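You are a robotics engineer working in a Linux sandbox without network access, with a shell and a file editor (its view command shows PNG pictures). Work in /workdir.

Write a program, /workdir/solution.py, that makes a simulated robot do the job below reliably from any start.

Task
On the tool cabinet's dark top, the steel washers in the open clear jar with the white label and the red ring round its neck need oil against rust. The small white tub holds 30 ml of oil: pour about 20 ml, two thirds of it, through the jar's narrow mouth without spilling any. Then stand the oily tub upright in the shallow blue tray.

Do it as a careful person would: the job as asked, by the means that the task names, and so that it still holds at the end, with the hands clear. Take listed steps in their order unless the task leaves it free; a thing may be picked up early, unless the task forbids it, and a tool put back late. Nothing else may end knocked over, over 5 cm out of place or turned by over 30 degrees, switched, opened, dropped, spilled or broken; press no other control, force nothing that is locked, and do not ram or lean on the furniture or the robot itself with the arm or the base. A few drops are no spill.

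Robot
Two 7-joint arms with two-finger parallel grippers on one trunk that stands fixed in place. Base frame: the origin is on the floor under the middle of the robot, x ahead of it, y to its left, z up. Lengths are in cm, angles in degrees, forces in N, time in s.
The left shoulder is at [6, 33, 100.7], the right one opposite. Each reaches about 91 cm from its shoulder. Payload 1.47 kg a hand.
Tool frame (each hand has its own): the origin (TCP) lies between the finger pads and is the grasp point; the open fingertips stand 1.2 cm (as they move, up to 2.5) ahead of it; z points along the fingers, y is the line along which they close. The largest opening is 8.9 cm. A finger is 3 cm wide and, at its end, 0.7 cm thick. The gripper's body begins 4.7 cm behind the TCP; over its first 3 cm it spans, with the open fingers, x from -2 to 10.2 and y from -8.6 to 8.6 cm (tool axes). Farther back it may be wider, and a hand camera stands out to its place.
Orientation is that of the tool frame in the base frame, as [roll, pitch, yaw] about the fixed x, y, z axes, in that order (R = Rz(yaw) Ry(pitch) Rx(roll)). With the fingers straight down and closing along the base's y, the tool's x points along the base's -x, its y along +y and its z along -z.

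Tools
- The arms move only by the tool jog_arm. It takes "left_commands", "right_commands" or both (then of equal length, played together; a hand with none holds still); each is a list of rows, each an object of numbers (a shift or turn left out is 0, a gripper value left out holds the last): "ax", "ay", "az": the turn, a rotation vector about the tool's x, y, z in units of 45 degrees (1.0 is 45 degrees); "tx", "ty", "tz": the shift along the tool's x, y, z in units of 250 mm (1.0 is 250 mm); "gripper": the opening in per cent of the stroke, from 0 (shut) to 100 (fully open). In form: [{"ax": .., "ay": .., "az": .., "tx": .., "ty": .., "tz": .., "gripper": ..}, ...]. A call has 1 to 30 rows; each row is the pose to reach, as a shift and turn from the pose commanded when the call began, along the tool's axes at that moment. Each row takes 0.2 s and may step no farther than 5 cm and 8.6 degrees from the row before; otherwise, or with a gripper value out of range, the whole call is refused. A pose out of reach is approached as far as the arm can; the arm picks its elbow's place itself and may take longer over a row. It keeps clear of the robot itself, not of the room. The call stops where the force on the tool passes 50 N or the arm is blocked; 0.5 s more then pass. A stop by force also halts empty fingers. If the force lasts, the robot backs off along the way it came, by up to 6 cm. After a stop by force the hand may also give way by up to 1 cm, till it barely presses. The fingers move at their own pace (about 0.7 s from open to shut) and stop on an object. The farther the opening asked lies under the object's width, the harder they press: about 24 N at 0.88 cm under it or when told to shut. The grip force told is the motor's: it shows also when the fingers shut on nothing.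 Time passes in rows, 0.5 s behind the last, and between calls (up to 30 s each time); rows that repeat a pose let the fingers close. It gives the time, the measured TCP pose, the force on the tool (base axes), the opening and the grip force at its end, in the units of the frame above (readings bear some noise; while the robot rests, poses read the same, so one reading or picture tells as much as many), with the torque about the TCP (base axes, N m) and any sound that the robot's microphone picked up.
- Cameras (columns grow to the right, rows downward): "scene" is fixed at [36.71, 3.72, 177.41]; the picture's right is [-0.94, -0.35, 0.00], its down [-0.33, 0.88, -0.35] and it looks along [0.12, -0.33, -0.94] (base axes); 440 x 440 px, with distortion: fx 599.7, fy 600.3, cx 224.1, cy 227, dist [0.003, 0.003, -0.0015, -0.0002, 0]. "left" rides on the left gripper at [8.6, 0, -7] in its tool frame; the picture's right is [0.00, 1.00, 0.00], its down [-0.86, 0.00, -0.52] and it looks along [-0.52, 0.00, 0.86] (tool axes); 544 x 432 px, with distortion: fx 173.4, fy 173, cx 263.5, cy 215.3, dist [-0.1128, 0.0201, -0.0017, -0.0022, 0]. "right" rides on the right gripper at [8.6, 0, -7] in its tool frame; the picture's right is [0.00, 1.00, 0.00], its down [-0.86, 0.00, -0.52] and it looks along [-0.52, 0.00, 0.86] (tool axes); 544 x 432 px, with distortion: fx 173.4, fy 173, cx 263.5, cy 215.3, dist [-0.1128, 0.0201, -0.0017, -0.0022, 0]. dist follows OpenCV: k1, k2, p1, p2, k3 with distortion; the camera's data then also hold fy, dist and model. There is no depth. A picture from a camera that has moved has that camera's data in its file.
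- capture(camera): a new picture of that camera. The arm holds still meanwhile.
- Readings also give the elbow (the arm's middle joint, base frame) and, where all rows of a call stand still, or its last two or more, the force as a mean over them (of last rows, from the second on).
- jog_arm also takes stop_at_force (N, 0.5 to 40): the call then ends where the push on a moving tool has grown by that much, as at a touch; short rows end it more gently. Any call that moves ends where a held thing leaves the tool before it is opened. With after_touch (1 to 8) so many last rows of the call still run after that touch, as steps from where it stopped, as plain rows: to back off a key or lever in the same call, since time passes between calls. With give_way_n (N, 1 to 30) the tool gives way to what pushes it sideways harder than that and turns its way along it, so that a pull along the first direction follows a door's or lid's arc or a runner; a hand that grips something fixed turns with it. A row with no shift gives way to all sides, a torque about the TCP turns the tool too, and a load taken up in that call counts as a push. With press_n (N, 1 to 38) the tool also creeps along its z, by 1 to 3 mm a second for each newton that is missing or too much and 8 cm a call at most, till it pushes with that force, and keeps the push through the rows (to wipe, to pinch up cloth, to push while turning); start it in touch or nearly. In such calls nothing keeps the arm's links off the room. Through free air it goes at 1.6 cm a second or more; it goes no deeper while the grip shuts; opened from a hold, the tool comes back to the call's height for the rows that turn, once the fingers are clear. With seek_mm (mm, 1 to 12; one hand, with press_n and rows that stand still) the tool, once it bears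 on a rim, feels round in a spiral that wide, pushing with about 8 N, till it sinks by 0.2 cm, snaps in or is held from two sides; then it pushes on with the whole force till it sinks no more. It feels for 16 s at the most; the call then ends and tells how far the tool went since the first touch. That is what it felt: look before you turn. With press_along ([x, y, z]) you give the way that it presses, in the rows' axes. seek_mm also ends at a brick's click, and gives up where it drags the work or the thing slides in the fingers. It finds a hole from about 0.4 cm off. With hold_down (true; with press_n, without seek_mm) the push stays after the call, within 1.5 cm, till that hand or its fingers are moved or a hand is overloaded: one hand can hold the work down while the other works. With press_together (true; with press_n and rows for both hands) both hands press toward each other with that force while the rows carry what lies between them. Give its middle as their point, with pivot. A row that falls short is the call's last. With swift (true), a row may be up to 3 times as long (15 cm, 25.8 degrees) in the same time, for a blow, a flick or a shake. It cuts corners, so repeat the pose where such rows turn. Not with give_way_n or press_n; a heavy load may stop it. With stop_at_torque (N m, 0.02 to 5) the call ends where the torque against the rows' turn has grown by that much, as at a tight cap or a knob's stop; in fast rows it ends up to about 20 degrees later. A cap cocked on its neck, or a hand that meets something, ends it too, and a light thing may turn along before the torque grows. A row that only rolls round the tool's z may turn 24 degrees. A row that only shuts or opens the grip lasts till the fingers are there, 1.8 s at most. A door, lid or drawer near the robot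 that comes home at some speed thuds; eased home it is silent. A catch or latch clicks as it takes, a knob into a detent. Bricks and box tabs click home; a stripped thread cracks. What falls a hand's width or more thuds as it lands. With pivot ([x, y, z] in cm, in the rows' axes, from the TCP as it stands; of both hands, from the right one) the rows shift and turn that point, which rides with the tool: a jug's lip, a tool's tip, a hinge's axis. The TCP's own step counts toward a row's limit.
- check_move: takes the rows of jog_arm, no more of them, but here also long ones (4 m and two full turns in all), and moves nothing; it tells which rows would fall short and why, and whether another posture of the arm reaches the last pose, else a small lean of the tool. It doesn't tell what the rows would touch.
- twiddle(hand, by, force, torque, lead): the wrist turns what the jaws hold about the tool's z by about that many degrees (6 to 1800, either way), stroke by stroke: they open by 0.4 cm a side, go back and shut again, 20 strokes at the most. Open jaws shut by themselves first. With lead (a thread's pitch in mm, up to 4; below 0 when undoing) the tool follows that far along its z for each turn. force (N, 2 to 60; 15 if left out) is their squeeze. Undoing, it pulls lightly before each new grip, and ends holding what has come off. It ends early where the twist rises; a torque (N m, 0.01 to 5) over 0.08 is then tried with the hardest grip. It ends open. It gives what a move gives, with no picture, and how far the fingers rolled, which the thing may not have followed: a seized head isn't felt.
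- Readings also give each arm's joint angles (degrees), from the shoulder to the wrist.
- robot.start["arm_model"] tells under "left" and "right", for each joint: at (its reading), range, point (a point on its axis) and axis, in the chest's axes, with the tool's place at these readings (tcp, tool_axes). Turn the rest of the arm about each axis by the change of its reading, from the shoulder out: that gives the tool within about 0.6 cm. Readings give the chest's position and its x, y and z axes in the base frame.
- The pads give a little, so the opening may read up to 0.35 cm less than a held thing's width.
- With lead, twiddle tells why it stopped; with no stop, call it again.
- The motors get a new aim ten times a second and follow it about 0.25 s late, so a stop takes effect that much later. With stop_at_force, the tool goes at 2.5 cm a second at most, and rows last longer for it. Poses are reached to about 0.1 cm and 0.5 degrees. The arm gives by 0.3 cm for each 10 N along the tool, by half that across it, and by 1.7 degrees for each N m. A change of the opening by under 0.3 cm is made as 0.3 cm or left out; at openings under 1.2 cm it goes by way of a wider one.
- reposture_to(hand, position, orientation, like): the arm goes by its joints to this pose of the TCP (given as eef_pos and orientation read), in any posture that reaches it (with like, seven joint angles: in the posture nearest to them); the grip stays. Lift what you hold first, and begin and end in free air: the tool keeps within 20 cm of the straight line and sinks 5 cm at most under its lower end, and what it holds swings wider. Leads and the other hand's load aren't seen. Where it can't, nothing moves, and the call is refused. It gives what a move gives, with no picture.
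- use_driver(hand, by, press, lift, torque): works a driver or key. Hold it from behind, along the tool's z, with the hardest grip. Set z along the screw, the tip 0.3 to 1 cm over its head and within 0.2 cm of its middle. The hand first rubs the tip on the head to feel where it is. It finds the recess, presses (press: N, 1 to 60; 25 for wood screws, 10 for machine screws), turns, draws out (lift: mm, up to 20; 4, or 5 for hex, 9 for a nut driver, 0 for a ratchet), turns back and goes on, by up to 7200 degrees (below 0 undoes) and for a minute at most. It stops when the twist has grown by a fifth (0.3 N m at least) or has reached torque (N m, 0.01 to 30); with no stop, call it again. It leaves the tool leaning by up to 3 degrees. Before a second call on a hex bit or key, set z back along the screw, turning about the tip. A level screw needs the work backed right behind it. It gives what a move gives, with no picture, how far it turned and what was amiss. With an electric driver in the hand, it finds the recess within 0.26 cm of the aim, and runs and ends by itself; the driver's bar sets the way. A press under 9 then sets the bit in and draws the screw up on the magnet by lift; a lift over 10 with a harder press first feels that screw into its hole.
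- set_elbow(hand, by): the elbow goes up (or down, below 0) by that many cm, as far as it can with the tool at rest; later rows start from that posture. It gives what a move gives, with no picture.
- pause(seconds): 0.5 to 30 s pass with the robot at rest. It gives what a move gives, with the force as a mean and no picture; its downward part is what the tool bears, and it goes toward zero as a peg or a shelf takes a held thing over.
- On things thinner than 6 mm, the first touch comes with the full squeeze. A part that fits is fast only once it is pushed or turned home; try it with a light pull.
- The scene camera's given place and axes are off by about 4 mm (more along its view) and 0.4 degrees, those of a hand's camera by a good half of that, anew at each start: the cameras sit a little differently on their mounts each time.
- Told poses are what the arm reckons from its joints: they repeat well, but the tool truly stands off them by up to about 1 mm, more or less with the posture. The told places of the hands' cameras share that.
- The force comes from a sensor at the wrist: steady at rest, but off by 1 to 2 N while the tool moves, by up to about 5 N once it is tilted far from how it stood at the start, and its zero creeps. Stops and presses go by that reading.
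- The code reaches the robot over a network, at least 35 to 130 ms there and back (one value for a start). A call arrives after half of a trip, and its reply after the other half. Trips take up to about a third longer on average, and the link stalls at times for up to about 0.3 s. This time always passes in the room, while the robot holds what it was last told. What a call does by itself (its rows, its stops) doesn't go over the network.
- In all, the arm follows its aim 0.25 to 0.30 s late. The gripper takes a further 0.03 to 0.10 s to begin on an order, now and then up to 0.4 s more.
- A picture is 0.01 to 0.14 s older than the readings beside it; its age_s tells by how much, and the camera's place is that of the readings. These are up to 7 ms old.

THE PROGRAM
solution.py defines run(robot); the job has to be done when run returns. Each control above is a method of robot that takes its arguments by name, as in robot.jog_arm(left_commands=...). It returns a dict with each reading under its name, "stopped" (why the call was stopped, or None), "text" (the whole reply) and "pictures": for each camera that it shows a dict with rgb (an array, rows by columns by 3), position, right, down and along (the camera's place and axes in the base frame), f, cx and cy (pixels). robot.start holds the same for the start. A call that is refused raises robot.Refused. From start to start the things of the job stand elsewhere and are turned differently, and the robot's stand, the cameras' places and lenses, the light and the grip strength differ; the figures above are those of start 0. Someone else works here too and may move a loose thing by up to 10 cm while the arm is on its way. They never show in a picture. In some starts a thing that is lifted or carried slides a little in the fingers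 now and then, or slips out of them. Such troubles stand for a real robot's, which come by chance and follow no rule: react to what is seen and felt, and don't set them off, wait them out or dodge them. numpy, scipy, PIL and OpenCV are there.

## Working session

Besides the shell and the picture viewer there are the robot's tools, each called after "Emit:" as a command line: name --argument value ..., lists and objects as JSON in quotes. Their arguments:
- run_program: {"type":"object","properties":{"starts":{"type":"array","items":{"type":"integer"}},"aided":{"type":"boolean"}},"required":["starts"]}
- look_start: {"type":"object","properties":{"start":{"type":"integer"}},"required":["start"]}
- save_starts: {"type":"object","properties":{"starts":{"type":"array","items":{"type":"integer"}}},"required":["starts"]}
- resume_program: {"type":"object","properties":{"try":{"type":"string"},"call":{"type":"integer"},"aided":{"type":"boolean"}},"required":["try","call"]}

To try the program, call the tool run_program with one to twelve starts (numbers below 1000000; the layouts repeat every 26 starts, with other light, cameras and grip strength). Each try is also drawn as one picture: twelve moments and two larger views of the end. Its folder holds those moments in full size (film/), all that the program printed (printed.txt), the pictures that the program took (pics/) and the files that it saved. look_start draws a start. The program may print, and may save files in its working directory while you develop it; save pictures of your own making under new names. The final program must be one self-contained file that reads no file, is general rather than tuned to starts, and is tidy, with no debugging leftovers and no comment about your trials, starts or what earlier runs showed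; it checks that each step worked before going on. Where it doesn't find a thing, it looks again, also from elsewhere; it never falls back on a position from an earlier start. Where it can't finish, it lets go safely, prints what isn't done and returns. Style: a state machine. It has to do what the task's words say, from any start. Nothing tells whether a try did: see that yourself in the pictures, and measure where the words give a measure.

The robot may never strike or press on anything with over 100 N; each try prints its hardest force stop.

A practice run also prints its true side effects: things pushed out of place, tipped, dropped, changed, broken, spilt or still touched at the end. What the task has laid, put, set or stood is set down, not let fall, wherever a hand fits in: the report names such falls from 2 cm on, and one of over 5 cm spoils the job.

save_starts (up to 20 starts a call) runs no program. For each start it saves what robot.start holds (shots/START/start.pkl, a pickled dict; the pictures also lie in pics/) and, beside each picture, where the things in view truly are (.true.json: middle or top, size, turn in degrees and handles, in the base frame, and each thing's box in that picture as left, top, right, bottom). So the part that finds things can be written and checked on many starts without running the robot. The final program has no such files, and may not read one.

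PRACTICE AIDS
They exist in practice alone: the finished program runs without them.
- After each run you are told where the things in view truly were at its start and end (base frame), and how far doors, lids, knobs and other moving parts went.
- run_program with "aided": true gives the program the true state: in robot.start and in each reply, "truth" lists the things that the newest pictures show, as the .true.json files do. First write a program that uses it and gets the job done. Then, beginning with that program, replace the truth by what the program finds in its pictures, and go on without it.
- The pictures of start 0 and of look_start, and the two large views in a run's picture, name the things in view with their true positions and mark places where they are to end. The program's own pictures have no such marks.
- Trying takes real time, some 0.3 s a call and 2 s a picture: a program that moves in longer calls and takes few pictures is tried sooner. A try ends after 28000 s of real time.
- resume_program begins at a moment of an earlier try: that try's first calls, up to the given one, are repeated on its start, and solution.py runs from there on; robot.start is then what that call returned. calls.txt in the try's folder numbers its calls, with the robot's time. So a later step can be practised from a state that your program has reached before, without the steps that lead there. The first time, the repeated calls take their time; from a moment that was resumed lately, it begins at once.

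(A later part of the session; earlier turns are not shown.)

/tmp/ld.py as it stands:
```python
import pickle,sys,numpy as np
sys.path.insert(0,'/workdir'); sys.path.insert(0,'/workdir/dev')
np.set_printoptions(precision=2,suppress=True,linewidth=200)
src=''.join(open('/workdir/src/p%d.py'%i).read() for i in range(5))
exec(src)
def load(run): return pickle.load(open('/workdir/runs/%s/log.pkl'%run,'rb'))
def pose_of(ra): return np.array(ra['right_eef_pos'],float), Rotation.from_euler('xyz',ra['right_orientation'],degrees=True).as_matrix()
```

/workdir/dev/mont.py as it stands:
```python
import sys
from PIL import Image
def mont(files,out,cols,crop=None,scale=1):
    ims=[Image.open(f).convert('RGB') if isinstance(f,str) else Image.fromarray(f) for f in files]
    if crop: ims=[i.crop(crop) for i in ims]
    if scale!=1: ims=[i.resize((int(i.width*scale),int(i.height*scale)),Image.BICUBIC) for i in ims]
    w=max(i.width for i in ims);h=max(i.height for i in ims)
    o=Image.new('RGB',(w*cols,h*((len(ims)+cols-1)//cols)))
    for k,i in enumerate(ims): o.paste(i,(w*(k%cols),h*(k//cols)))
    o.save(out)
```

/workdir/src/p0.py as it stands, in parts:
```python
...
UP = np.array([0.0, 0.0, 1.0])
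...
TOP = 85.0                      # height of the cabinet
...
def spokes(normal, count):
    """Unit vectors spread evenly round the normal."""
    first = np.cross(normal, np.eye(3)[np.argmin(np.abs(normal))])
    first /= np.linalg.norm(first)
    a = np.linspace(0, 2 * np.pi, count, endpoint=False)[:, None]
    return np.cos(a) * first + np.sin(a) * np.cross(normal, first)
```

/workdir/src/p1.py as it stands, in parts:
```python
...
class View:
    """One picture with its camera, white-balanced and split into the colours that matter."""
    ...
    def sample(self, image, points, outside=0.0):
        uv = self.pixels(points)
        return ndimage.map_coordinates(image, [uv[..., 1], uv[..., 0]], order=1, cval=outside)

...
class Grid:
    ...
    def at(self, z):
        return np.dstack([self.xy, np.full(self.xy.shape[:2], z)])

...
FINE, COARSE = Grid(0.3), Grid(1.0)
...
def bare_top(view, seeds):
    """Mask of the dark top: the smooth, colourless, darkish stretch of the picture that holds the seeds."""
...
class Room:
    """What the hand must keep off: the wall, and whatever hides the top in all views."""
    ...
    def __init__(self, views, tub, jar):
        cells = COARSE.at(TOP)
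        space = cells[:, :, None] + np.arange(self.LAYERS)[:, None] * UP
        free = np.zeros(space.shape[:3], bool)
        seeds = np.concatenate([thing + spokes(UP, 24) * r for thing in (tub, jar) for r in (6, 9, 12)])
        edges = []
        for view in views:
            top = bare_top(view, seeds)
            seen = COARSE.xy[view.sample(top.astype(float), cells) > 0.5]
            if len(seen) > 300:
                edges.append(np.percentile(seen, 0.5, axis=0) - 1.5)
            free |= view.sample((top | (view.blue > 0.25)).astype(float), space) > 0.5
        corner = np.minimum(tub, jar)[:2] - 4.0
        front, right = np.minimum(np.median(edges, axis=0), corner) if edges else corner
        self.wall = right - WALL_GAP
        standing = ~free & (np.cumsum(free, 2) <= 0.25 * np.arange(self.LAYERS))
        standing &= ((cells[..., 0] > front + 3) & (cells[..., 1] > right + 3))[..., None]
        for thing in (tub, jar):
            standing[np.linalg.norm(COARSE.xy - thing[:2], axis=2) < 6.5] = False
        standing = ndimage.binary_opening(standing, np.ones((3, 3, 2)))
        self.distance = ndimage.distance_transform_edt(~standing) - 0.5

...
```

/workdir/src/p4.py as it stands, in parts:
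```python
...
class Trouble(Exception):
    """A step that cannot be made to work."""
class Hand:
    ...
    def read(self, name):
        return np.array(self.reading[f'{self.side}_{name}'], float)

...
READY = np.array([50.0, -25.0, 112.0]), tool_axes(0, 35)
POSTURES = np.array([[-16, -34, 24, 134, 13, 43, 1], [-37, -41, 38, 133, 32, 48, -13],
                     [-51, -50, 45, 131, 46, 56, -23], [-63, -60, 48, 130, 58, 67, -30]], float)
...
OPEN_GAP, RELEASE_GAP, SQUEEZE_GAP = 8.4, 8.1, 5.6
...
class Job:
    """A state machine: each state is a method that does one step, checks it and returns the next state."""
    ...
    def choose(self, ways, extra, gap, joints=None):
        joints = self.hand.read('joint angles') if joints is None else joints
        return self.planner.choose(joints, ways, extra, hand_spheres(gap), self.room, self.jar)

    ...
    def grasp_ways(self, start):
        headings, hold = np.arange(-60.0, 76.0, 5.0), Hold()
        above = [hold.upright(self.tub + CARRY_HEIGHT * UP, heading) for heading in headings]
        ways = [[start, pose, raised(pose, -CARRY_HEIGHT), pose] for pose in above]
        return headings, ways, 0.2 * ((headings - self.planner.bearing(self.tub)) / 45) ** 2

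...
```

Emit:
run_program --starts '[50,51,52,54,55,58,59,60,62,63,64,65]' --aided true

```text
start 50: the program ran to its end; ended at 91 s after 55 calls; force stops 0; side effects: none; picture: runs/024_start50/film.png
truly, at the start (base frame, cm): tub middle [62.4, -25.0, 87.2], turned 4.0 degrees; washer jar middle [63.4, -11.5, 89.6], turned 87.0 degrees; parts tray middle [73.8, -16.0, 85.9], turned -90.0 degrees
truly, at the end (base frame, cm): tub middle [74.0, -15.6, 87.6], turned 100.0 degrees; washer jar middle [63.4, -11.5, 89.6], turned 87.0 degrees; parts tray middle [73.8, -16.0, 85.9], turned -90.0 degrees; spray bottle middle [79.8, -34.0, 98.5], turned -70.0 degrees; sponge middle [86.8, -22.0, 86.6]; jar lid middle [71.0, 2.0, 85.7], turned -90.0 degrees; bench power supply plug middle [102.5, -7.0, 103.0], turned -90.0 degrees; supply amps knob middle [83.8, 8.9, 91.0], turned to -45.0 degrees (shut -45.0, open 45.0); top tool cabinet drawer middle [68.8, -10.0, 75.3], slid to 0.0 (shut 0.0, open 37.5); bench power supply cord middle [99.8, -4.0, 89.4]; supply volts knob middle [83.8, 15.1, 91.0], turned to -45.0 degrees (shut -45.0, open 45.0); bench power supply middle [91.9, 12.0, 92.3], turned -90.0 degrees; supply power switch middle [84.7, 16.8, 87.5], turned to -14.0 degrees (shut -14.0, open 14.0); second tool cabinet drawer middle [68.8, -10.0, 64.4], slid to 0.0 (shut 0.0, open 37.5)
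truly, parts that move: spray bottle trigger turns from 0 (shut) to 20 (open) degrees: -0 at the start, -0 to -0 on the way, -0 at the end; top tool cabinet drawer slides from 0 (shut) to 375 (open) mm: 0 at the start, 0 to 0 on the way, 0 at the end; supply amps knob turns from -45 (shut) to 45 (open) degrees: -45 at the start, -45 to -45 on the way, -45 at the end; supply volts knob turns from -45 (shut) to 45 (open) degrees: -45 at the start, -45 to -45 on the way, -45 at the end; second tool cabinet drawer slides from 0 (shut) to 375 (open) mm: 0 at the start, 0 to 0 on the way, 0 at the end; third tool cabinet drawer slides from 0 (shut) to 375 (open) mm: 0 at the start, 0 to 0 on the way, 0 at the end; supply power switch turns from -14 (shut) to 14 (open) degrees: -14 at the start, -14 to -14 on the way, -14 at the end
Done: about 19 ml of 30 ml are poured into the jar.
Done: the tub stands in the tray.
survey reach grasp lift search carry aim check_pour [61.0 deg: 29.9>10.8] search set_down verify

start 51: the program ran to its end; ended at 92 s after 54 calls; force stops 0; side effects: none; picture: runs/024_start51/film.png
truly, at the start (base frame, cm): tub middle [65.0, -29.2, 87.2], turned -12.0 degrees; washer jar middle [57.7, 4.8, 89.6], turned -25.0 degrees; parts tray middle [72.1, -14.2, 85.9], turned -84.0 degrees
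truly, at the end (base frame, cm): tub middle [72.2, -15.1, 87.6], turned 68.0 degrees; washer jar middle [57.7, 4.8, 89.6], turned -25.0 degrees; parts tray middle [72.1, -14.2, 85.9], turned -84.0 degrees; spray bottle trigger middle [77.4, -30.5, 107.5], turned to -0.0 degrees (shut 0.0, open 20.0); spray bottle middle [78.6, -34.0, 98.5], turned -70.0 degrees; sponge middle [85.6, -22.0, 86.6]; bench power supply plug middle [97.5, -7.0, 103.0], turned -90.0 degrees; jar lid middle [66.0, 2.0, 85.7], turned -90.0 degrees; supply amps knob middle [78.8, 8.9, 91.0], turned to -45.0 degrees (shut -45.0, open 45.0); bench power supply cord middle [94.8, -4.0, 89.4]; top tool cabinet drawer middle [63.8, -10.0, 75.3], slid to 0.0 (shut 0.0, open 37.5); bench power supply middle [86.9, 12.0, 92.3], turned -90.0 degrees; supply volts knob middle [78.8, 15.1, 91.0], turned to -45.0 degrees (shut -45.0, open 45.0); supply power switch middle [79.7, 16.8, 87.5], turned to -14.0 degrees (shut -14.0, open 14.0); second tool cabinet drawer middle [63.8, -10.0, 64.4], slid to 0.0 (shut 0.0, open 37.5)
truly, parts that move: spray bottle trigger turns from 0 (shut) to 20 (open) degrees: -0 at the start, -0 to -0 on the way, -0 at the end; top tool cabinet drawer slides from 0 (shut) to 375 (open) mm: 0 at the start, 0 to 0 on the way, 0 at the end; supply amps knob turns from -45 (shut) to 45 (open) degrees: -45 at the start, -45 to -45 on the way, -45 at the end; supply volts knob turns from -45 (shut) to 45 (open) degrees: -45 at the start, -45 to -45 on the way, -45 at the end; supply power switch turns from -14 (shut) to 14 (open) degrees: -14 at the start, -14 to -14 on the way, -14 at the end; second tool cabinet drawer slides from 0 (shut) to 375 (open) mm: 0 at the start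, 0 to 0 on the way, 0 at the end; third tool cabinet drawer slides from 0 (shut) to 375 (open) mm: 0 at the start, 0 to 0 on the way, 0 at the end
Done: about 19 ml of 30 ml are poured into the jar.
Done: the tub stands in the tray.
survey reach grasp lift search carry aim check_pour [61.1 deg: 29.6>10.3] search set_down verify

start 52: the program ran to its end; ended at 92 s after 55 calls; force stops 0; side effects: none; picture: runs/024_start52/film.png
truly, at the start (base frame, cm): tub middle [57.0, -33.5, 87.2], turned 166.0 degrees; washer jar middle [49.9, -22.6, 89.6], turned 68.0 degrees; parts tray middle [62.0, -11.3, 85.9], turned -82.0 degrees; spray bottle trigger middle [69.5, -30.5, 107.5], turned to -0.0 degrees (shut 0.0, open 20.0); washer middle [48.8, -22.8, 85.5], turned 68.0 degrees; washer middle [50.6, -23.5, 85.5], turned 68.0 degrees; washer middle [50.3, -21.5, 85.5], turned 68.0 degrees
truly, at the end (base frame, cm): tub middle [62.0, -11.3, 87.6], turned -156.0 degrees; washer jar middle [49.9, -22.6, 89.6], turned 68.0 degrees; parts tray middle [62.0, -11.3, 85.9], turned -82.0 degrees; spray bottle trigger middle [69.5, -30.5, 107.5], turned to -0.0 degrees (shut 0.0, open 20.0); jar lid middle [61.0, 2.0, 85.7], turned -90.0 degrees; sponge middle [77.7, -22.0, 86.6]; spray bottle middle [70.7, -34.0, 98.5], turned -70.0 degrees; supply amps knob middle [73.8, 8.9, 91.0], turned to -45.0 degrees (shut -45.0, open 45.0); bench power supply plug middle [92.5, -7.0, 103.0], turned -90.0 degrees; top tool cabinet drawer middle [58.8, -10.0, 75.3], slid to 0.0 (shut 0.0, open 37.5); supply volts knob middle [73.8, 15.1, 91.0], turned to -45.0 degrees (shut -45.0, open 45.0); bench power supply cord middle [89.8, -4.0, 89.4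]; bench power supply middle [81.9, 12.0, 92.3], turned -90.0 degrees; supply power switch middle [74.7, 16.8, 87.5], turned to -14.0 degrees (shut -14.0, open 14.0); second tool cabinet drawer middle [58.8, -10.0, 64.4], slid to 0.0 (shut 0.0, open 37.5)
truly, parts that move: spray bottle trigger turns from 0 (shut) to 20 (open) degrees: -0 at the start, -0 to -0 on the way, -0 at the end; top tool cabinet drawer slides from 0 (shut) to 375 (open) mm: 0 at the start, 0 to 0 on the way, 0 at the end; supply amps knob turns from -45 (shut) to 45 (open) degrees: -45 at the start, -45 to -45 on the way, -45 at the end; supply volts knob turns from -45 (shut) to 45 (open) degrees: -45 at the start, -45 to -45 on the way, -45 at the end; supply power switch turns from -14 (shut) to 14 (open) degrees: -14 at the start, -14 to -14 on the way, -14 at the end; second tool cabinet drawer slides from 0 (shut) to 375 (open) mm: 0 at the start, 0 to 0 on the way, 0 at the end; third tool cabinet drawer slides from 0 (shut) to 375 (open) mm: 0 at the start, 0 to 0 on the way, 0 at the end
Done: about 19 ml of 31 ml are poured into the jar.
Done: the tub stands in the tray.
survey reach grasp lift search carry aim check_pour [60.6 deg: 30.5>11.7] search set_down verify

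start 54: the program ran to its end; ended at 95 s after 57 calls; force stops 0; side effects: none; picture: runs/024_start54/film.png
truly, at the start (base frame, cm): tub middle [67.0, -36.1, 87.2], turned 8.0 degrees; washer jar middle [57.0, -2.3, 89.6], turned 83.0 degrees; parts tray middle [76.5, -15.1, 85.9], turned -23.0 degrees; washer middle [55.9, -2.8, 85.5], turned 83.0 degrees; washer middle [57.1, -1.2, 85.5], turned 83.0 degrees; jar lid middle [66.0, 2.0, 85.7], turned -90.0 degrees
truly, at the end (base frame, cm): tub middle [76.3, -15.1, 87.6], turned 81.0 degrees; washer jar middle [57.0, -2.3, 89.6], turned 83.0 degrees; parts tray middle [76.5, -15.1, 85.9], turned -23.0 degrees; spray bottle trigger middle [84.1, -30.5, 107.5], turned to -0.0 degrees (shut 0.0, open 20.0); bench power supply plug middle [97.5, -7.0, 103.0], turned -90.0 degrees; spray bottle middle [85.3, -34.0, 98.5], turned -70.0 degrees; sponge middle [92.4, -22.0, 86.6]; bench power supply cord middle [94.8, -4.0, 89.4]; jar lid middle [66.0, 2.0, 85.7], turned -90.0 degrees; supply amps knob middle [78.8, 8.9, 91.0], turned to -45.0 degrees (shut -45.0, open 45.0); bench power supply middle [86.9, 12.0, 92.3], turned -90.0 degrees; top tool cabinet drawer middle [63.8, -10.0, 75.3], slid to 0.0 (shut 0.0, open 37.5); supply volts knob middle [78.8, 15.1, 91.0], turned to -45.0 degrees (shut -45.0, open 45.0); supply power switch middle [79.7, 16.8, 87.5], turned to -14.0 degrees (shut -14.0, open 14.0); second tool cabinet drawer middle [63.8, -10.0, 64.4], slid to 0.0 (shut 0.0, open 37.5)
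truly, parts that move: spray bottle trigger turns from 0 (shut) to 20 (open) degrees: -0 at the start, -0 to -0 on the way, -0 at the end; top tool cabinet drawer slides from 0 (shut) to 375 (open) mm: 0 at the start, 0 to 0 on the way, 0 at the end; supply amps knob turns from -45 (shut) to 45 (open) degrees: -45 at the start, -45 to -45 on the way, -45 at the end; supply volts knob turns from -45 (shut) to 45 (open) degrees: -45 at the start, -45 to -45 on the way, -45 at the end; supply power switch turns from -14 (shut) to 14 (open) degrees: -14 at the start, -14 to -14 on the way, -14 at the end; second tool cabinet drawer slides from 0 (shut) to 375 (open) mm: 0 at the start, 0 to 0 on the way, 0 at the end; third tool cabinet drawer slides from 0 (shut) to 375 (open) mm: 0 at the start, 0 to 0 on the way, 0 at the end
Done: about 19 ml of 30 ml are poured into the jar.
Done: the tub stands in the tray.
survey reach grasp lift search carry aim check_pour [61.0 deg: 30.0>11.0] search set_down verify

start 55: the program ran to its end; ended at 93 s after 55 calls; force stops 0; side effects: none; picture: runs/024_start55/film.png
truly, at the start (base frame, cm): tub middle [61.6, -25.4, 87.2], turned -6.0 degrees; washer jar middle [57.8, -13.2, 89.6], turned 172.0 degrees; parts tray middle [76.4, -16.6, 85.9], turned -178.0 degrees
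truly, at the end (base frame, cm): tub middle [76.3, -16.5, 87.6], turned -29.0 degrees; washer jar middle [57.8, -13.2, 89.6], turned 172.0 degrees; parts tray middle [76.4, -16.6, 85.9], turned -178.0 degrees; spray bottle trigger middle [80.8, -26.9, 107.5], turned to -0.0 degrees (shut 0.0, open 20.0); spray bottle middle [82.0, -30.4, 98.5], turned -70.0 degrees; bench power supply plug middle [97.5, -7.0, 103.0], turned -90.0 degrees; sponge middle [89.0, -18.4, 86.6]; bench power supply cord middle [94.8, -4.0, 89.4]; jar lid middle [66.0, 2.0, 85.7], turned -90.0 degrees; supply amps knob middle [78.8, 8.9, 91.0], turned to -45.0 degrees (shut -45.0, open 45.0); bench power supply middle [86.9, 12.0, 92.3], turned -90.0 degrees; top tool cabinet drawer middle [63.8, -10.0, 75.3], slid to 0.0 (shut 0.0, open 37.5); supply volts knob middle [78.8, 15.1, 91.0], turned to -45.0 degrees (shut -45.0, open 45.0); supply power switch middle [79.7, 16.8, 87.5], turned to -14.0 degrees (shut -14.0, open 14.0); second tool cabinet drawer middle [63.8, -10.0, 64.4], slid to 0.0 (shut 0.0, open 37.5)
truly, parts that move: top tool cabinet drawer slides from 0 (shut) to 375 (open) mm: 0 at the start, 0 to 0 on the way, 0 at the end; supply amps knob turns from -45 (shut) to 45 (open) degrees: -45 at the start, -45 to -45 on the way, -45 at the end; spray bottle trigger turns from 0 (shut) to 20 (open) degrees: -0 at the start, -0 to -0 on the way, -0 at the end; supply volts knob turns from -45 (shut) to 45 (open) degrees: -45 at the start, -45 to -45 on the way, -45 at the end; supply power switch turns from -14 (shut) to 14 (open) degrees: -14 at the start, -14 to -14 on the way, -14 at the end; second tool cabinet drawer slides from 0 (shut) to 375 (open) mm: 0 at the start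, 0 to 0 on the way, 0 at the end; third tool cabinet drawer slides from 0 (shut) to 375 (open) mm: 0 at the start, 0 to 0 on the way, 0 at the end
Done: about 19 ml of 29 ml are poured into the jar.
Done: the tub stands in the tray.
survey reach grasp lift search carry aim check_pour [61.0 deg: 29.2>10.2] search set_down verify

start 58: the program ran to its end; ended at 113 s after 64 calls; force stops 0; side effects: none; picture: runs/024_start58/film.png
truly, at the start (base frame, cm): tub middle [55.7, -43.0, 87.2], turned -141.0 degrees; washer jar middle [55.5, -17.9, 89.6], turned 143.0 degrees; parts tray middle [70.1, -18.5, 85.9], turned 52.0 degrees
truly, at the end (base frame, cm): tub middle [70.1, -18.4, 87.6], turned -76.0 degrees; washer jar middle [55.5, -17.9, 89.6], turned 143.0 degrees; parts tray middle [70.1, -18.5, 85.9], turned 53.0 degrees; spray bottle trigger middle [75.5, -35.5, 107.5], turned to -0.0 degrees (shut 0.0, open 20.0); spray bottle middle [76.7, -39.0, 98.5], turned -70.0 degrees; sponge middle [83.8, -27.0, 86.6]; jar lid middle [66.0, -3.0, 85.7], turned -90.0 degrees; bench power supply plug middle [97.5, -12.0, 103.0], turned -90.0 degrees; supply amps knob middle [78.8, 3.9, 91.0], turned to -45.0 degrees (shut -45.0, open 45.0); bench power supply cord middle [94.8, -9.0, 89.4]; top tool cabinet drawer middle [63.8, -15.0, 75.3], slid to 0.0 (shut 0.0, open 37.5); supply volts knob middle [78.8, 10.1, 91.0], turned to -45.0 degrees (shut -45.0, open 45.0); bench power supply middle [86.9, 7.0, 92.3], turned -90.0 degrees; supply power switch middle [79.7, 11.8, 87.5], turned to -14.0 degrees (shut -14.0, open 14.0); second tool cabinet drawer middle [63.8, -15.0, 64.4], slid to 0.0 (shut 0.0, open 37.5)
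truly, parts that move: spray bottle trigger turns from 0 (shut) to 20 (open) degrees: -0 at the start, -0 to -0 on the way, -0 at the end; top tool cabinet drawer slides from 0 (shut) to 375 (open) mm: 0 at the start, 0 to 0 on the way, 0 at the end; supply amps knob turns from -45 (shut) to 45 (open) degrees: -45 at the start, -45 to -45 on the way, -45 at the end; supply volts knob turns from -45 (shut) to 45 (open) degrees: -45 at the start, -45 to -45 on the way, -45 at the end; supply power switch turns from -14 (shut) to 14 (open) degrees: -14 at the start, -14 to -14 on the way, -14 at the end; second tool cabinet drawer slides from 0 (shut) to 375 (open) mm: 0 at the start, 0 to 0 on the way, 0 at the end; third tool cabinet drawer slides from 0 (shut) to 375 (open) mm: 0 at the start, 0 to 0 on the way, 0 at the end
Done: about 20 ml of 29 ml are poured into the jar.
Done: the tub stands in the tray.
survey reach grasp lift search carry aim check_pour [61.3 deg: 29.3>13.0] aim check_pour [64.8 deg: 29.3>8.9] search set_down verify

start 59: the program ran to its end; ended at 89 s after 54 calls; force stops 0; side effects: none; picture: runs/024_start59/film.png
truly, at the start (base frame, cm): tub middle [61.7, -22.9, 87.2], turned -108.0 degrees; washer jar middle [62.2, -12.2, 89.6], turned -160.0 degrees; parts tray middle [74.6, -22.1, 85.9], turned -103.0 degrees
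truly, at the end (base frame, cm): tub middle [74.6, -22.0, 87.6], turned -82.0 degrees; washer jar middle [62.2, -12.2, 89.6], turned -160.0 degrees; parts tray middle [74.6, -22.1, 85.9], turned -103.0 degrees; spray bottle trigger middle [80.7, -35.5, 107.5], turned to -0.0 degrees (shut 0.0, open 20.0); spray bottle middle [81.9, -39.0, 98.5], turned -70.0 degrees; sponge middle [88.9, -27.0, 86.6]; jar lid middle [71.0, -3.0, 85.7], turned -90.0 degrees; bench power supply plug middle [102.5, -12.0, 103.0], turned -90.0 degrees; supply amps knob middle [83.8, 3.9, 91.0], turned to -45.0 degrees (shut -45.0, open 45.0); top tool cabinet drawer middle [68.8, -15.0, 75.3], slid to 0.0 (shut 0.0, open 37.5); bench power supply cord middle [99.8, -9.0, 89.4]; bench power supply middle [91.9, 7.0, 92.3], turned -90.0 degrees; supply volts knob middle [83.8, 10.1, 91.0], turned to -45.0 degrees (shut -45.0, open 45.0); supply power switch middle [84.7, 11.8, 87.5], turned to -14.0 degrees (shut -14.0, open 14.0); second tool cabinet drawer middle [68.8, -15.0, 64.4], slid to 0.0 (shut 0.0, open 37.5)
truly, parts that move: spray bottle trigger turns from 0 (shut) to 20 (open) degrees: -0 at the start, -0 to -0 on the way, -0 at the end; top tool cabinet drawer slides from 0 (shut) to 375 (open) mm: 0 at the start, 0 to 0 on the way, 0 at the end; supply amps knob turns from -45 (shut) to 45 (open) degrees: -45 at the start, -45 to -45 on the way, -45 at the end; supply volts knob turns from -45 (shut) to 45 (open) degrees: -45 at the start, -45 to -45 on the way, -45 at the end; supply power switch turns from -14 (shut) to 14 (open) degrees: -14 at the start, -14 to -14 on the way, -14 at the end; second tool cabinet drawer slides from 0 (shut) to 375 (open) mm: 0 at the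 start, 0 to 0 on the way, 0 at the end; third tool cabinet drawer slides from 0 (shut) to 375 (open) mm: 0 at the start, 0 to 0 on the way, 0 at the end
Done: about 19 ml of 29 ml are poured into the jar.
Done: the tub stands in the tray.
survey reach grasp lift search carry aim check_pour [61.4 deg: 29.1>10.4] search set_down verify

start 60: the program ran to its end; ended at 92 s after 54 calls; force stops 0; side effects: none; picture: runs/024_start60/film.png
truly, at the start (base frame, cm): tub middle [52.3, -29.3, 87.2], turned 16.0 degrees; washer jar middle [52.6, -3.4, 89.6], turned -90.0 degrees; parts tray middle [65.8, -16.9, 85.9], turned -98.0 degrees
truly, at the end (base frame, cm): tub middle [65.8, -17.1, 87.6], turned -28.0 degrees; washer jar middle [52.6, -3.4, 89.6], turned -90.0 degrees; parts tray middle [65.8, -16.9, 85.9], turned -98.0 degrees; spray bottle trigger middle [69.0, -30.5, 107.5], turned to -0.0 degrees (shut 0.0, open 20.0); spray bottle middle [70.2, -34.0, 98.5], turned -70.0 degrees; sponge middle [77.2, -22.0, 86.6]; bench power supply plug middle [92.5, -7.0, 103.0], turned -90.0 degrees; jar lid middle [61.0, 2.0, 85.7], turned -90.0 degrees; supply amps knob middle [73.8, 8.9, 91.0], turned to -45.0 degrees (shut -45.0, open 45.0); bench power supply cord middle [89.8, -4.0, 89.4]; top tool cabinet drawer middle [58.8, -10.0, 75.3], slid to 0.0 (shut 0.0, open 37.5); bench power supply middle [81.9, 12.0, 92.3], turned -90.0 degrees; supply volts knob middle [73.8, 15.1, 91.0], turned to -45.0 degrees (shut -45.0, open 45.0); supply power switch middle [74.7, 16.8, 87.5], turned to -14.0 degrees (shut -14.0, open 14.0); second tool cabinet drawer middle [58.8, -10.0, 64.4], slid to 0.0 (shut 0.0, open 37.5)
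truly, parts that move: spray bottle trigger turns from 0 (shut) to 20 (open) degrees: -0 at the start, -0 to -0 on the way, -0 at the end; top tool cabinet drawer slides from 0 (shut) to 375 (open) mm: 0 at the start, 0 to 0 on the way, 0 at the end; supply amps knob turns from -45 (shut) to 45 (open) degrees: -45 at the start, -45 to -45 on the way, -45 at the end; supply volts knob turns from -45 (shut) to 45 (open) degrees: -45 at the start, -45 to -45 on the way, -45 at the end; supply power switch turns from -14 (shut) to 14 (open) degrees: -14 at the start, -14 to -14 on the way, -14 at the end; second tool cabinet drawer slides from 0 (shut) to 375 (open) mm: 0 at the start, 0 to 0 on the way, 0 at the end; third tool cabinet drawer slides from 0 (shut) to 375 (open) mm: 0 at the start, 0 to 0 on the way, 0 at the end
Done: about 20 ml of 31 ml are poured into the jar.
Done: the tub stands in the tray.
survey reach grasp lift search carry aim check_pour [60.7 deg: 31.1>11.0] search set_down verify

start 62: the program ran to its end; ended at 91 s after 54 calls; force stops 0; side effects: none; picture: runs/024_start62/film.png
truly, at the start (base frame, cm): tub middle [50.1, -22.6, 87.2], turned 19.0 degrees; washer jar middle [63.1, -18.0, 89.6], turned -19.0 degrees; parts tray middle [75.7, -6.3, 85.9], turned 94.0 degrees; jar lid middle [61.0, 2.0, 85.7], turned -90.0 degrees
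truly, at the end (base frame, cm): tub middle [75.7, -6.3, 87.6], turned 19.0 degrees; washer jar middle [63.1, -18.0, 89.6], turned -19.0 degrees; parts tray middle [75.7, -6.3, 85.9], turned 94.0 degrees; bench power supply plug middle [92.5, -7.0, 103.0], turned -90.0 degrees; supply amps knob middle [73.8, 8.9, 91.0], turned to -45.0 degrees (shut -45.0, open 45.0); bench power supply cord middle [89.8, -4.0, 89.4]; bench power supply middle [81.9, 12.0, 92.3], turned -90.0 degrees; spray bottle trigger middle [79.8, -30.5, 107.5], turned to -0.0 degrees (shut 0.0, open 20.0); jar lid middle [61.0, 2.0, 85.7], turned -90.0 degrees; supply volts knob middle [73.8, 15.1, 91.0], turned to -45.0 degrees (shut -45.0, open 45.0); sponge middle [87.6, -21.9, 86.6]; supply power switch middle [74.7, 16.8, 87.5], turned to -14.0 degrees (shut -14.0, open 14.0); spray bottle middle [81.0, -34.0, 98.5], turned -70.0 degrees; top tool cabinet drawer middle [58.8, -10.0, 75.3], slid to 0.0 (shut 0.0, open 37.5); second tool cabinet drawer middle [58.8, -10.0, 64.4], slid to 0.0 (shut 0.0, open 37.5)
truly, parts that move: spray bottle trigger turns from 0 (shut) to 20 (open) degrees: -0 at the start, -0 to -0 on the way, -0 at the end; top tool cabinet drawer slides from 0 (shut) to 375 (open) mm: 0 at the start, 0 to 0 on the way, 0 at the end; supply amps knob turns from -45 (shut) to 45 (open) degrees: -45 at the start, -45 to -45 on the way, -45 at the end; supply volts knob turns from -45 (shut) to 45 (open) degrees: -45 at the start, -45 to -45 on the way, -45 at the end; supply power switch turns from -14 (shut) to 14 (open) degrees: -14 at the start, -14 to -14 on the way, -14 at the end; second tool cabinet drawer slides from 0 (shut) to 375 (open) mm: 0 at the start,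 0 to 0 on the way, 0 at the end; third tool cabinet drawer slides from 0 (shut) to 375 (open) mm: 0 at the start, 0 to 0 on the way, 0 at the end
Done: about 19 ml of 29 ml are poured into the jar.
Done: the tub stands in the tray.
survey reach grasp lift search carry aim check_pour [61.2 deg: 29.2>9.9] search set_down verify

start 63: the program ran to its end; ended at 15 s after 10 calls; force stops 0; side effects: none; picture: runs/024_start63/film.png
truly, at the start (base frame, cm): tub middle [61.1, -41.2, 87.2], turned 169.0 degrees; washer jar middle [52.5, -14.1, 89.6], turned -6.0 degrees; parts tray middle [69.6, -17.5, 85.9], turned 105.0 degrees; washer middle [52.0, -13.0, 85.5], turned -6.0 degrees; washer middle [51.8, -15.0, 85.5], turned -6.0 degrees; washer middle [53.6, -14.2, 85.5], turned -6.0 degrees
truly, at the end (base frame, cm): tub middle [61.1, -41.2, 87.2], turned 169.0 degrees; washer jar middle [52.5, -14.1, 89.6], turned -6.0 degrees; parts tray middle [69.6, -17.5, 85.9], turned 105.0 degrees; spray bottle trigger middle [79.9, -35.5, 107.5], turned to -0.0 degrees (shut 0.0, open 20.0); washer middle [51.8, -15.0, 85.5], turned -6.0 degrees; washer middle [53.6, -14.2, 85.5], turned -6.0 degrees; washer middle [52.0, -13.0, 85.5], turned -6.0 degrees; spray bottle middle [81.1, -39.0, 98.5], turned -70.0 degrees; jar lid middle [61.0, -3.0, 85.7], turned -90.0 degrees; top tool cabinet drawer middle [58.8, -15.0, 75.3], slid to 0.0 (shut 0.0, open 37.5); sponge middle [86.3, -27.1, 86.6]
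truly, parts that move: spray bottle trigger turns from 0 (shut) to 20 (open) degrees: -0 at the start, -0 to -0 on the way, -0 at the end; top tool cabinet drawer slides from 0 (shut) to 375 (open) mm: 0 at the start, 0 to 0 on the way, 0 at the end; supply amps knob turns from -45 (shut) to 45 (open) degrees: -45 at the start, -45 to -45 on the way, -45 at the end; supply volts knob turns from -45 (shut) to 45 (open) degrees: -45 at the start, -45 to -45 on the way, -45 at the end; supply power switch turns from -14 (shut) to 14 (open) degrees: -14 at the start, -14 to -14 on the way, -14 at the end
Giving up: there is no safe way to the tub.
Not done: no oil is poured into the jar.
Not done: the tub is not standing in the tray.
survey

start 64: the program ran to its end; ended at 92 s after 54 calls; force stops 0; side effects: none; picture: runs/024_start64/film.png
truly, at the start (base frame, cm): tub middle [61.4, -36.6, 87.2], turned 106.0 degrees; washer jar middle [71.6, -16.2, 89.6], turned 76.0 degrees; parts tray middle [83.9, -10.2, 85.9], turned 103.0 degrees
truly, at the end (base frame, cm): tub middle [84.1, -10.2, 87.6], turned 128.0 degrees; washer jar middle [71.6, -16.2, 89.6], turned 76.0 degrees; parts tray middle [83.9, -10.2, 85.9], turned 103.0 degrees; bench power supply plug middle [97.5, -7.0, 103.0], turned -90.0 degrees; bench power supply cord middle [94.8, -4.0, 89.4]; spray bottle trigger middle [80.8, -33.2, 107.5], turned to -0.0 degrees (shut 0.0, open 20.0); sponge middle [89.0, -24.7, 86.6]; supply amps knob middle [78.8, 8.9, 91.0], turned to -45.0 degrees (shut -45.0, open 45.0); bench power supply middle [86.9, 12.0, 92.3], turned -90.0 degrees; spray bottle middle [82.0, -36.7, 98.5], turned -70.0 degrees; jar lid middle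 [66.0, 2.0, 85.7], turned -90.0 degrees; supply volts knob middle [78.8, 15.1, 91.0], turned to -45.0 degrees (shut -45.0, open 45.0); supply power switch middle [79.7, 16.8, 87.5], turned to -14.0 degrees (shut -14.0, open 14.0); top tool cabinet drawer middle [63.8, -10.0, 75.3], slid to 0.0 (shut 0.0, open 37.5)
truly, parts that move: top tool cabinet drawer slides from 0 (shut) to 375 (open) mm: 0 at the start, 0 to 0 on the way, 0 at the end; supply amps knob turns from -45 (shut) to 45 (open) degrees: -45 at the start, -45 to -45 on the way, -45 at the end; spray bottle trigger turns from 0 (shut) to 20 (open) degrees: -0 at the start, -0 to -0 on the way, -0 at the end; supply volts knob turns from -45 (shut) to 45 (open) degrees: -45 at the start, -45 to -45 on the way, -45 at the end; supply power switch turns from -14 (shut) to 14 (open) degrees: -14 at the start, -14 to -14 on the way, -14 at the end; second tool cabinet drawer slides from 0 (shut) to 375 (open) mm: 0 at the start, 0 to 0 on the way, 0 at the end; third tool cabinet drawer slides from 0 (shut) to 375 (open) mm: 0 at the start, 0 to 0 on the way, 0 at the end
Done: about 18 ml of 29 ml are poured into the jar.
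Done: the tub stands in the tray.
survey reach grasp lift search carry aim check_pour [61.6 deg: 28.9>10.8] search set_down verify

start 65: the program ran to its end; ended at 91 s after 55 calls; force stops 0; side effects: none; picture: runs/024_start65/film.png
truly, at the start (base frame, cm): tub middle [69.1, -30.2, 87.2], turned -106.0 degrees; washer jar middle [65.2, -19.6, 89.6], turned 22.0 degrees; parts tray middle [81.9, -13.4, 85.9], turned 90.0 degrees
truly, at the end (base frame, cm): tub middle [82.3, -13.1, 87.6], turned -112.0 degrees; washer jar middle [65.2, -19.6, 89.6], turned 22.0 degrees; parts tray middle [81.9, -13.4, 85.9], turned 90.0 degrees; bench power supply plug middle [97.5, -7.0, 103.0], turned -90.0 degrees; spray bottle trigger middle [85.1, -30.5, 107.5], turned to -0.0 degrees (shut 0.0, open 20.0); bench power supply cord middle [94.8, -4.0, 89.4]; sponge middle [91.4, -23.5, 86.6]; spray bottle middle [86.3, -34.0, 98.5], turned -70.0 degrees; supply amps knob middle [78.8, 8.9, 91.0], turned to -45.0 degrees (shut -45.0, open 45.0); bench power supply middle [86.9, 12.0, 92.3], turned -90.0 degrees; jar lid middle [66.0, 2.0, 85.7], turned -90.0 degrees; supply volts knob middle [78.8, 15.1, 91.0], turned to -45.0 degrees (shut -45.0, open 45.0); supply power switch middle [79.7, 16.8, 87.5], turned to -14.0 degrees (shut -14.0, open 14.0); top tool cabinet drawer middle [63.8, -10.0, 75.3], slid to 0.0 (shut 0.0, open 37.5)
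truly, parts that move: spray bottle trigger turns from 0 (shut) to 20 (open) degrees: -0 at the start, -0 to -0 on the way, -0 at the end; top tool cabinet drawer slides from 0 (shut) to 375 (open) mm: 0 at the start, 0 to 0 on the way, 0 at the end; supply amps knob turns from -45 (shut) to 45 (open) degrees: -45 at the start, -45 to -45 on the way, -45 at the end; supply volts knob turns from -45 (shut) to 45 (open) degrees: -45 at the start, -45 to -45 on the way, -45 at the end; supply power switch turns from -14 (shut) to 14 (open) degrees: -14 at the start, -14 to -14 on the way, -14 at the end; second tool cabinet drawer slides from 0 (shut) to 375 (open) mm: 0 at the start, 0 to 0 on the way, 0 at the end; third tool cabinet drawer slides from 0 (shut) to 375 (open) mm: 0 at the start, 0 to 0 on the way, 0 at the end
Done: about 19 ml of 28 ml are poured into the jar.
Done: the tub stands in the tray.
survey reach grasp lift search carry aim check_pour [61.3 deg: 28.5>9.7] search set_down verify
```

```bash
cd /workdir; cat > /tmp/r1.py <<'E'
exec(open('/tmp/ld.py').read())
from mont import mont
r=sys.argv[1]; L=[e for e in load(r) if e['cam'] and e['tag']=='survey'][:4]
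views=[View(e['pic']) for e in L]
T={x['name']:np.array(x['centre']) for e in L for x in e['truth'] if 'centre' in x}
tub,jar=np.r_[T['tub'][:2],TOP],np.r_[T['washer jar'][:2],TOP]
room=Room(views,tub,jar); print('wall',room.wall,'drawer',T.get('top tool cabinet drawer'))
seeds = np.concatenate([thing + spokes(UP, 24) * r for thing in (tub, jar) for r in (6, 9, 12)])
ims=[]
for v,e in zip(views,L):
    top=bare_top(v,seeds); seen=COARSE.xy[v.sample(top.astype(float),COARSE.at(TOP))>.5]; print(len(seen),np.percentile(seen,.5,axis=0)-1.5)
    im=e['pic']['rgb'].copy(); im[top]=im[top]//2+np.array([0,60,0],np.uint8); ims.append(im)
H=((room.distance<0)*np.arange(1,37)).max(2); hm=cv2.applyColorMap((H*7).astype(np.uint8),cv2.COLORMAP_JET)[::-1,::-1,::-1].copy()
hm=cv2.resize(hm,None,fx=5,fy=5,interpolation=cv2.INTER_NEAREST)
for p in (tub,jar): cv2.circle(hm,(int((32-p[1]-.5)*5),int((105-p[0]-.5)*5)),17,(255,255,255),1)
mont(ims+[hm],'/tmp/m.png',3)
class R: start=pickle.load(open('/workdir/shots/11/start.pkl','rb'))
J=Job(R); J.tub,J.jar,J.room=tub,jar,room
h,ways,extra=J.grasp_ways(READY); P=J.planner; rec=[]
om=P.margins
def m(*a): o=om(*a); rec.append(o); return o
P.margins=m
print(J.choose(ways*4,np.tile(extra,4),OPEN_GAP,np.repeat(POSTURES,len(ways),0)))
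least={k:np.min([x[k] for x in rec],0) for k in rec[0]}
for i in np.argsort(-np.min(list(least.values()),0))[:4]: print(i//len(h),h[i%len(h)],{k:round(float(v[i]),1) for k,v in least.items()})
E
python /tmp/r1.py 024_start63
```

```text
wall -54.0 drawer [ 58.8 -15.   75.3]
1803 [ 46.5 -47.5]
1736 [ 46.5 -46.5]
1818 [ 35.59 -46.5 ]
1696 [ 35.98 -50.5 ]
(60, False)
0 -60.0 {'wall': 8.6, 'clutter': -4.8, 'jar': 10.4, 'mast': 14.7, 'elbow': 98.0, 'limits': 45.2, 'reach': 1.0}
0 -55.0 {'wall': 8.4, 'clutter': -4.8, 'jar': 10.9, 'mast': 15.1, 'elbow': 100.8, 'limits': 44.8, 'reach': 1.0}
0 -50.0 {'wall': 8.1, 'clutter': -4.8, 'jar': 11.5, 'mast': 15.6, 'elbow': 103.4, 'limits': 44.5, 'reach': 1.0}
0 -45.0 {'wall': 7.9, 'clutter': -4.8, 'jar': 12.3, 'mast': 16.1, 'elbow': 105.7, 'limits': 44.0, 'reach': 1.0}
```

View /tmp/m.png

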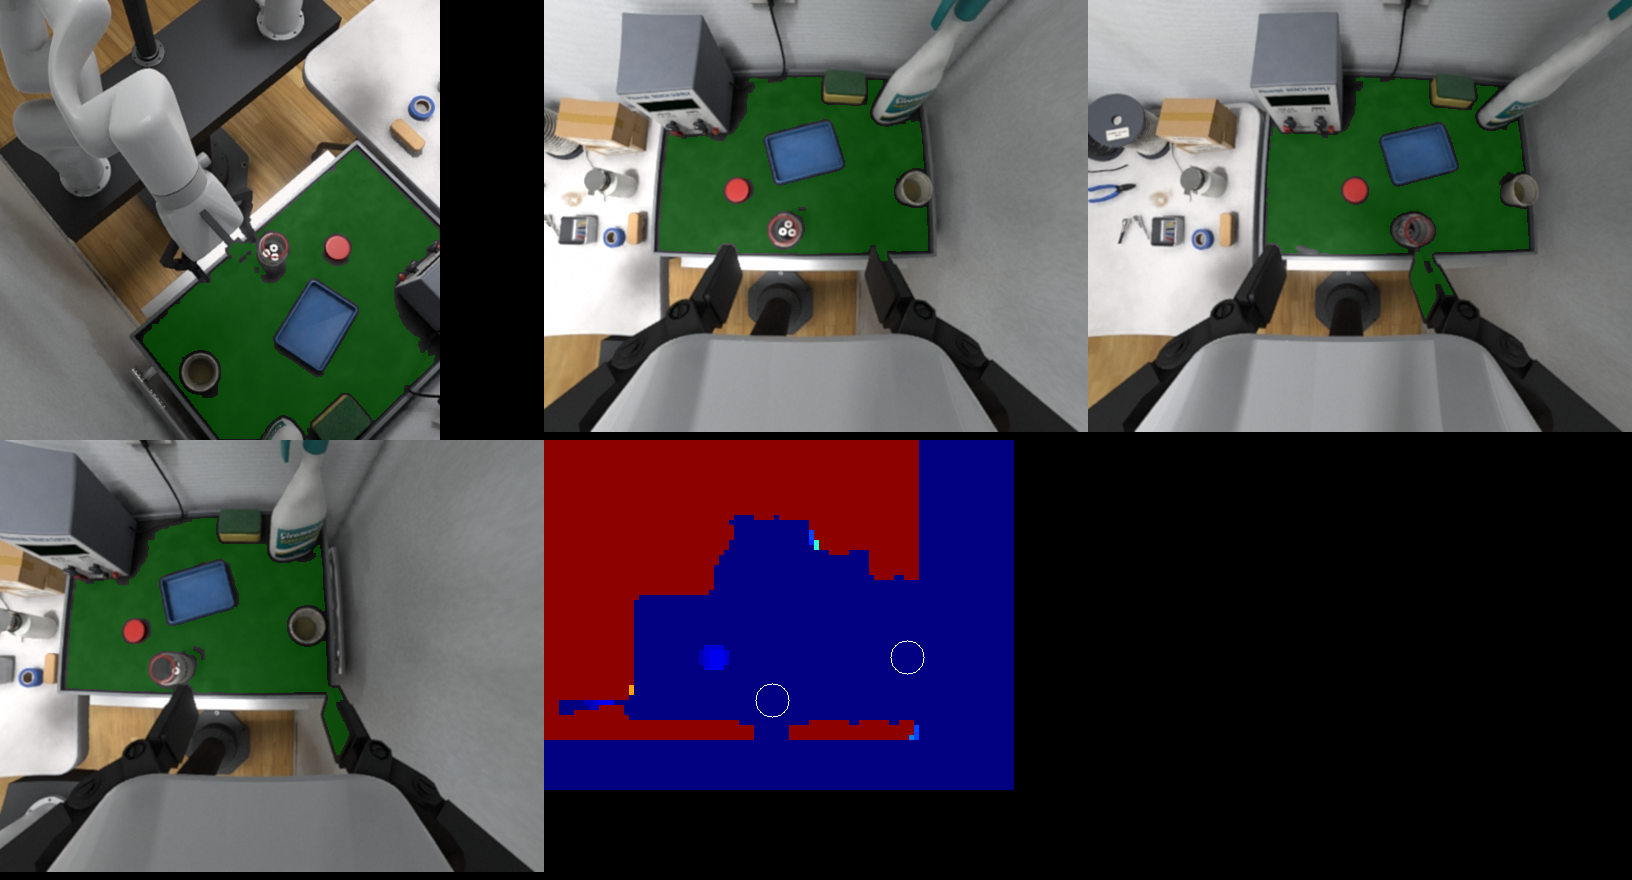

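```bash
cd /workdir; python - <<'E'
s=open('/workdir/src/p1.py').read()
a=s.index("        edges = []\n"); b=s.index("        self.wall = right")
s=s[:a]+'''        sightings = np.zeros(cells.shape[:2], int)
        for view in views:
            top = bare_top(view, seeds)
            sightings += view.sample(top.astype(float), cells) > 0.5
            free |= view.sample((top | (view.blue > 0.25)).astype(float), space) > 0.5
        bare = COARSE.xy[sightings >= 2]
        if len(bare) < 300:
            raise Trouble('the top of the cabinet does not show')
        front, right = np.minimum(np.percentile(bare, 1.0, axis=0) - 1.5, np.minimum(tub, jar)[:2] - 4.0)
'''+s[b:]
open('/workdir/src/p1.py','w').write(s)
E
cat > /tmp/r2.py <<'E'
exec(open('/tmp/ld.py').read())
import glob,os
from multiprocessing import Pool
def f(r):
    r=os.path.basename(r)
    if not os.path.exists('/workdir/runs/%s/log.pkl'%r): return
    L=[e for e in load(r) if e['cam'] and e['tag']=='survey'][:4]
    if not L[0]['truth']: return
    T={x['name']:np.array(x['centre']) for e in L for x in e['truth'] if 'centre' in x}
    tub,jar=np.r_[T['tub'][:2],TOP],np.r_[T['washer jar'][:2],TOP]
    room=Room([View(e['pic']) for e in L],tub,jar); d=T['top tool cabinet drawer']
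    H=((room.distance<0)*np.arange(1,37)).max(2); hm=cv2.applyColorMap((H*7).astype(np.uint8),cv2.COLORMAP_JET)[::-1,::-1,::-1].copy()
    hm=cv2.resize(hm,None,fx=2,fy=2,interpolation=cv2.INTER_NEAREST)
    for p in (tub,jar,T['parts tray']): cv2.circle(hm,(int((32-p[1]-.5)*2),int((105-p[0]-.5)*2)),7,(255,255,255),1)
    return r,room.wall-d[1],hm,room,T
O=[o for o in Pool(2).map(f,sorted(glob.glob('/workdir/runs/02*_*'))) if o]
print([round(float(o[1]),1) for o in O])
from mont import mont
mont([o[2] for o in O],'/tmp/m.png',8)
pickle.dump([(o[0],o[3].wall,o[3].distance,o[4]) for o in O],open('/tmp/rooms.pkl','wb'))
E
OMP_NUM_THREADS=1 python /tmp/r2.py
```

```text
[-39.5, -39.5, -39.5, -39.5, -39.5, -39.5, -38.5, -39.5, -39.5, -39.5, -39.5, -39.5, -39.5, -38.5, -39.5, -39.5, -39.5, -38.5, -39.5, -39.0, -39.5, -39.5, -38.7, -38.5, -39.1, -39.5, -39.5, -39.5, -39.5, -39.5, -39.5, -39.5, -39.5, -38.5, -39.5, -39.5, -39.5, -39.5, -39.5, -38.5, -39.5, -39.0, -39.5, -39.5, -39.5, -38.5, -39.5, -39.5]
```

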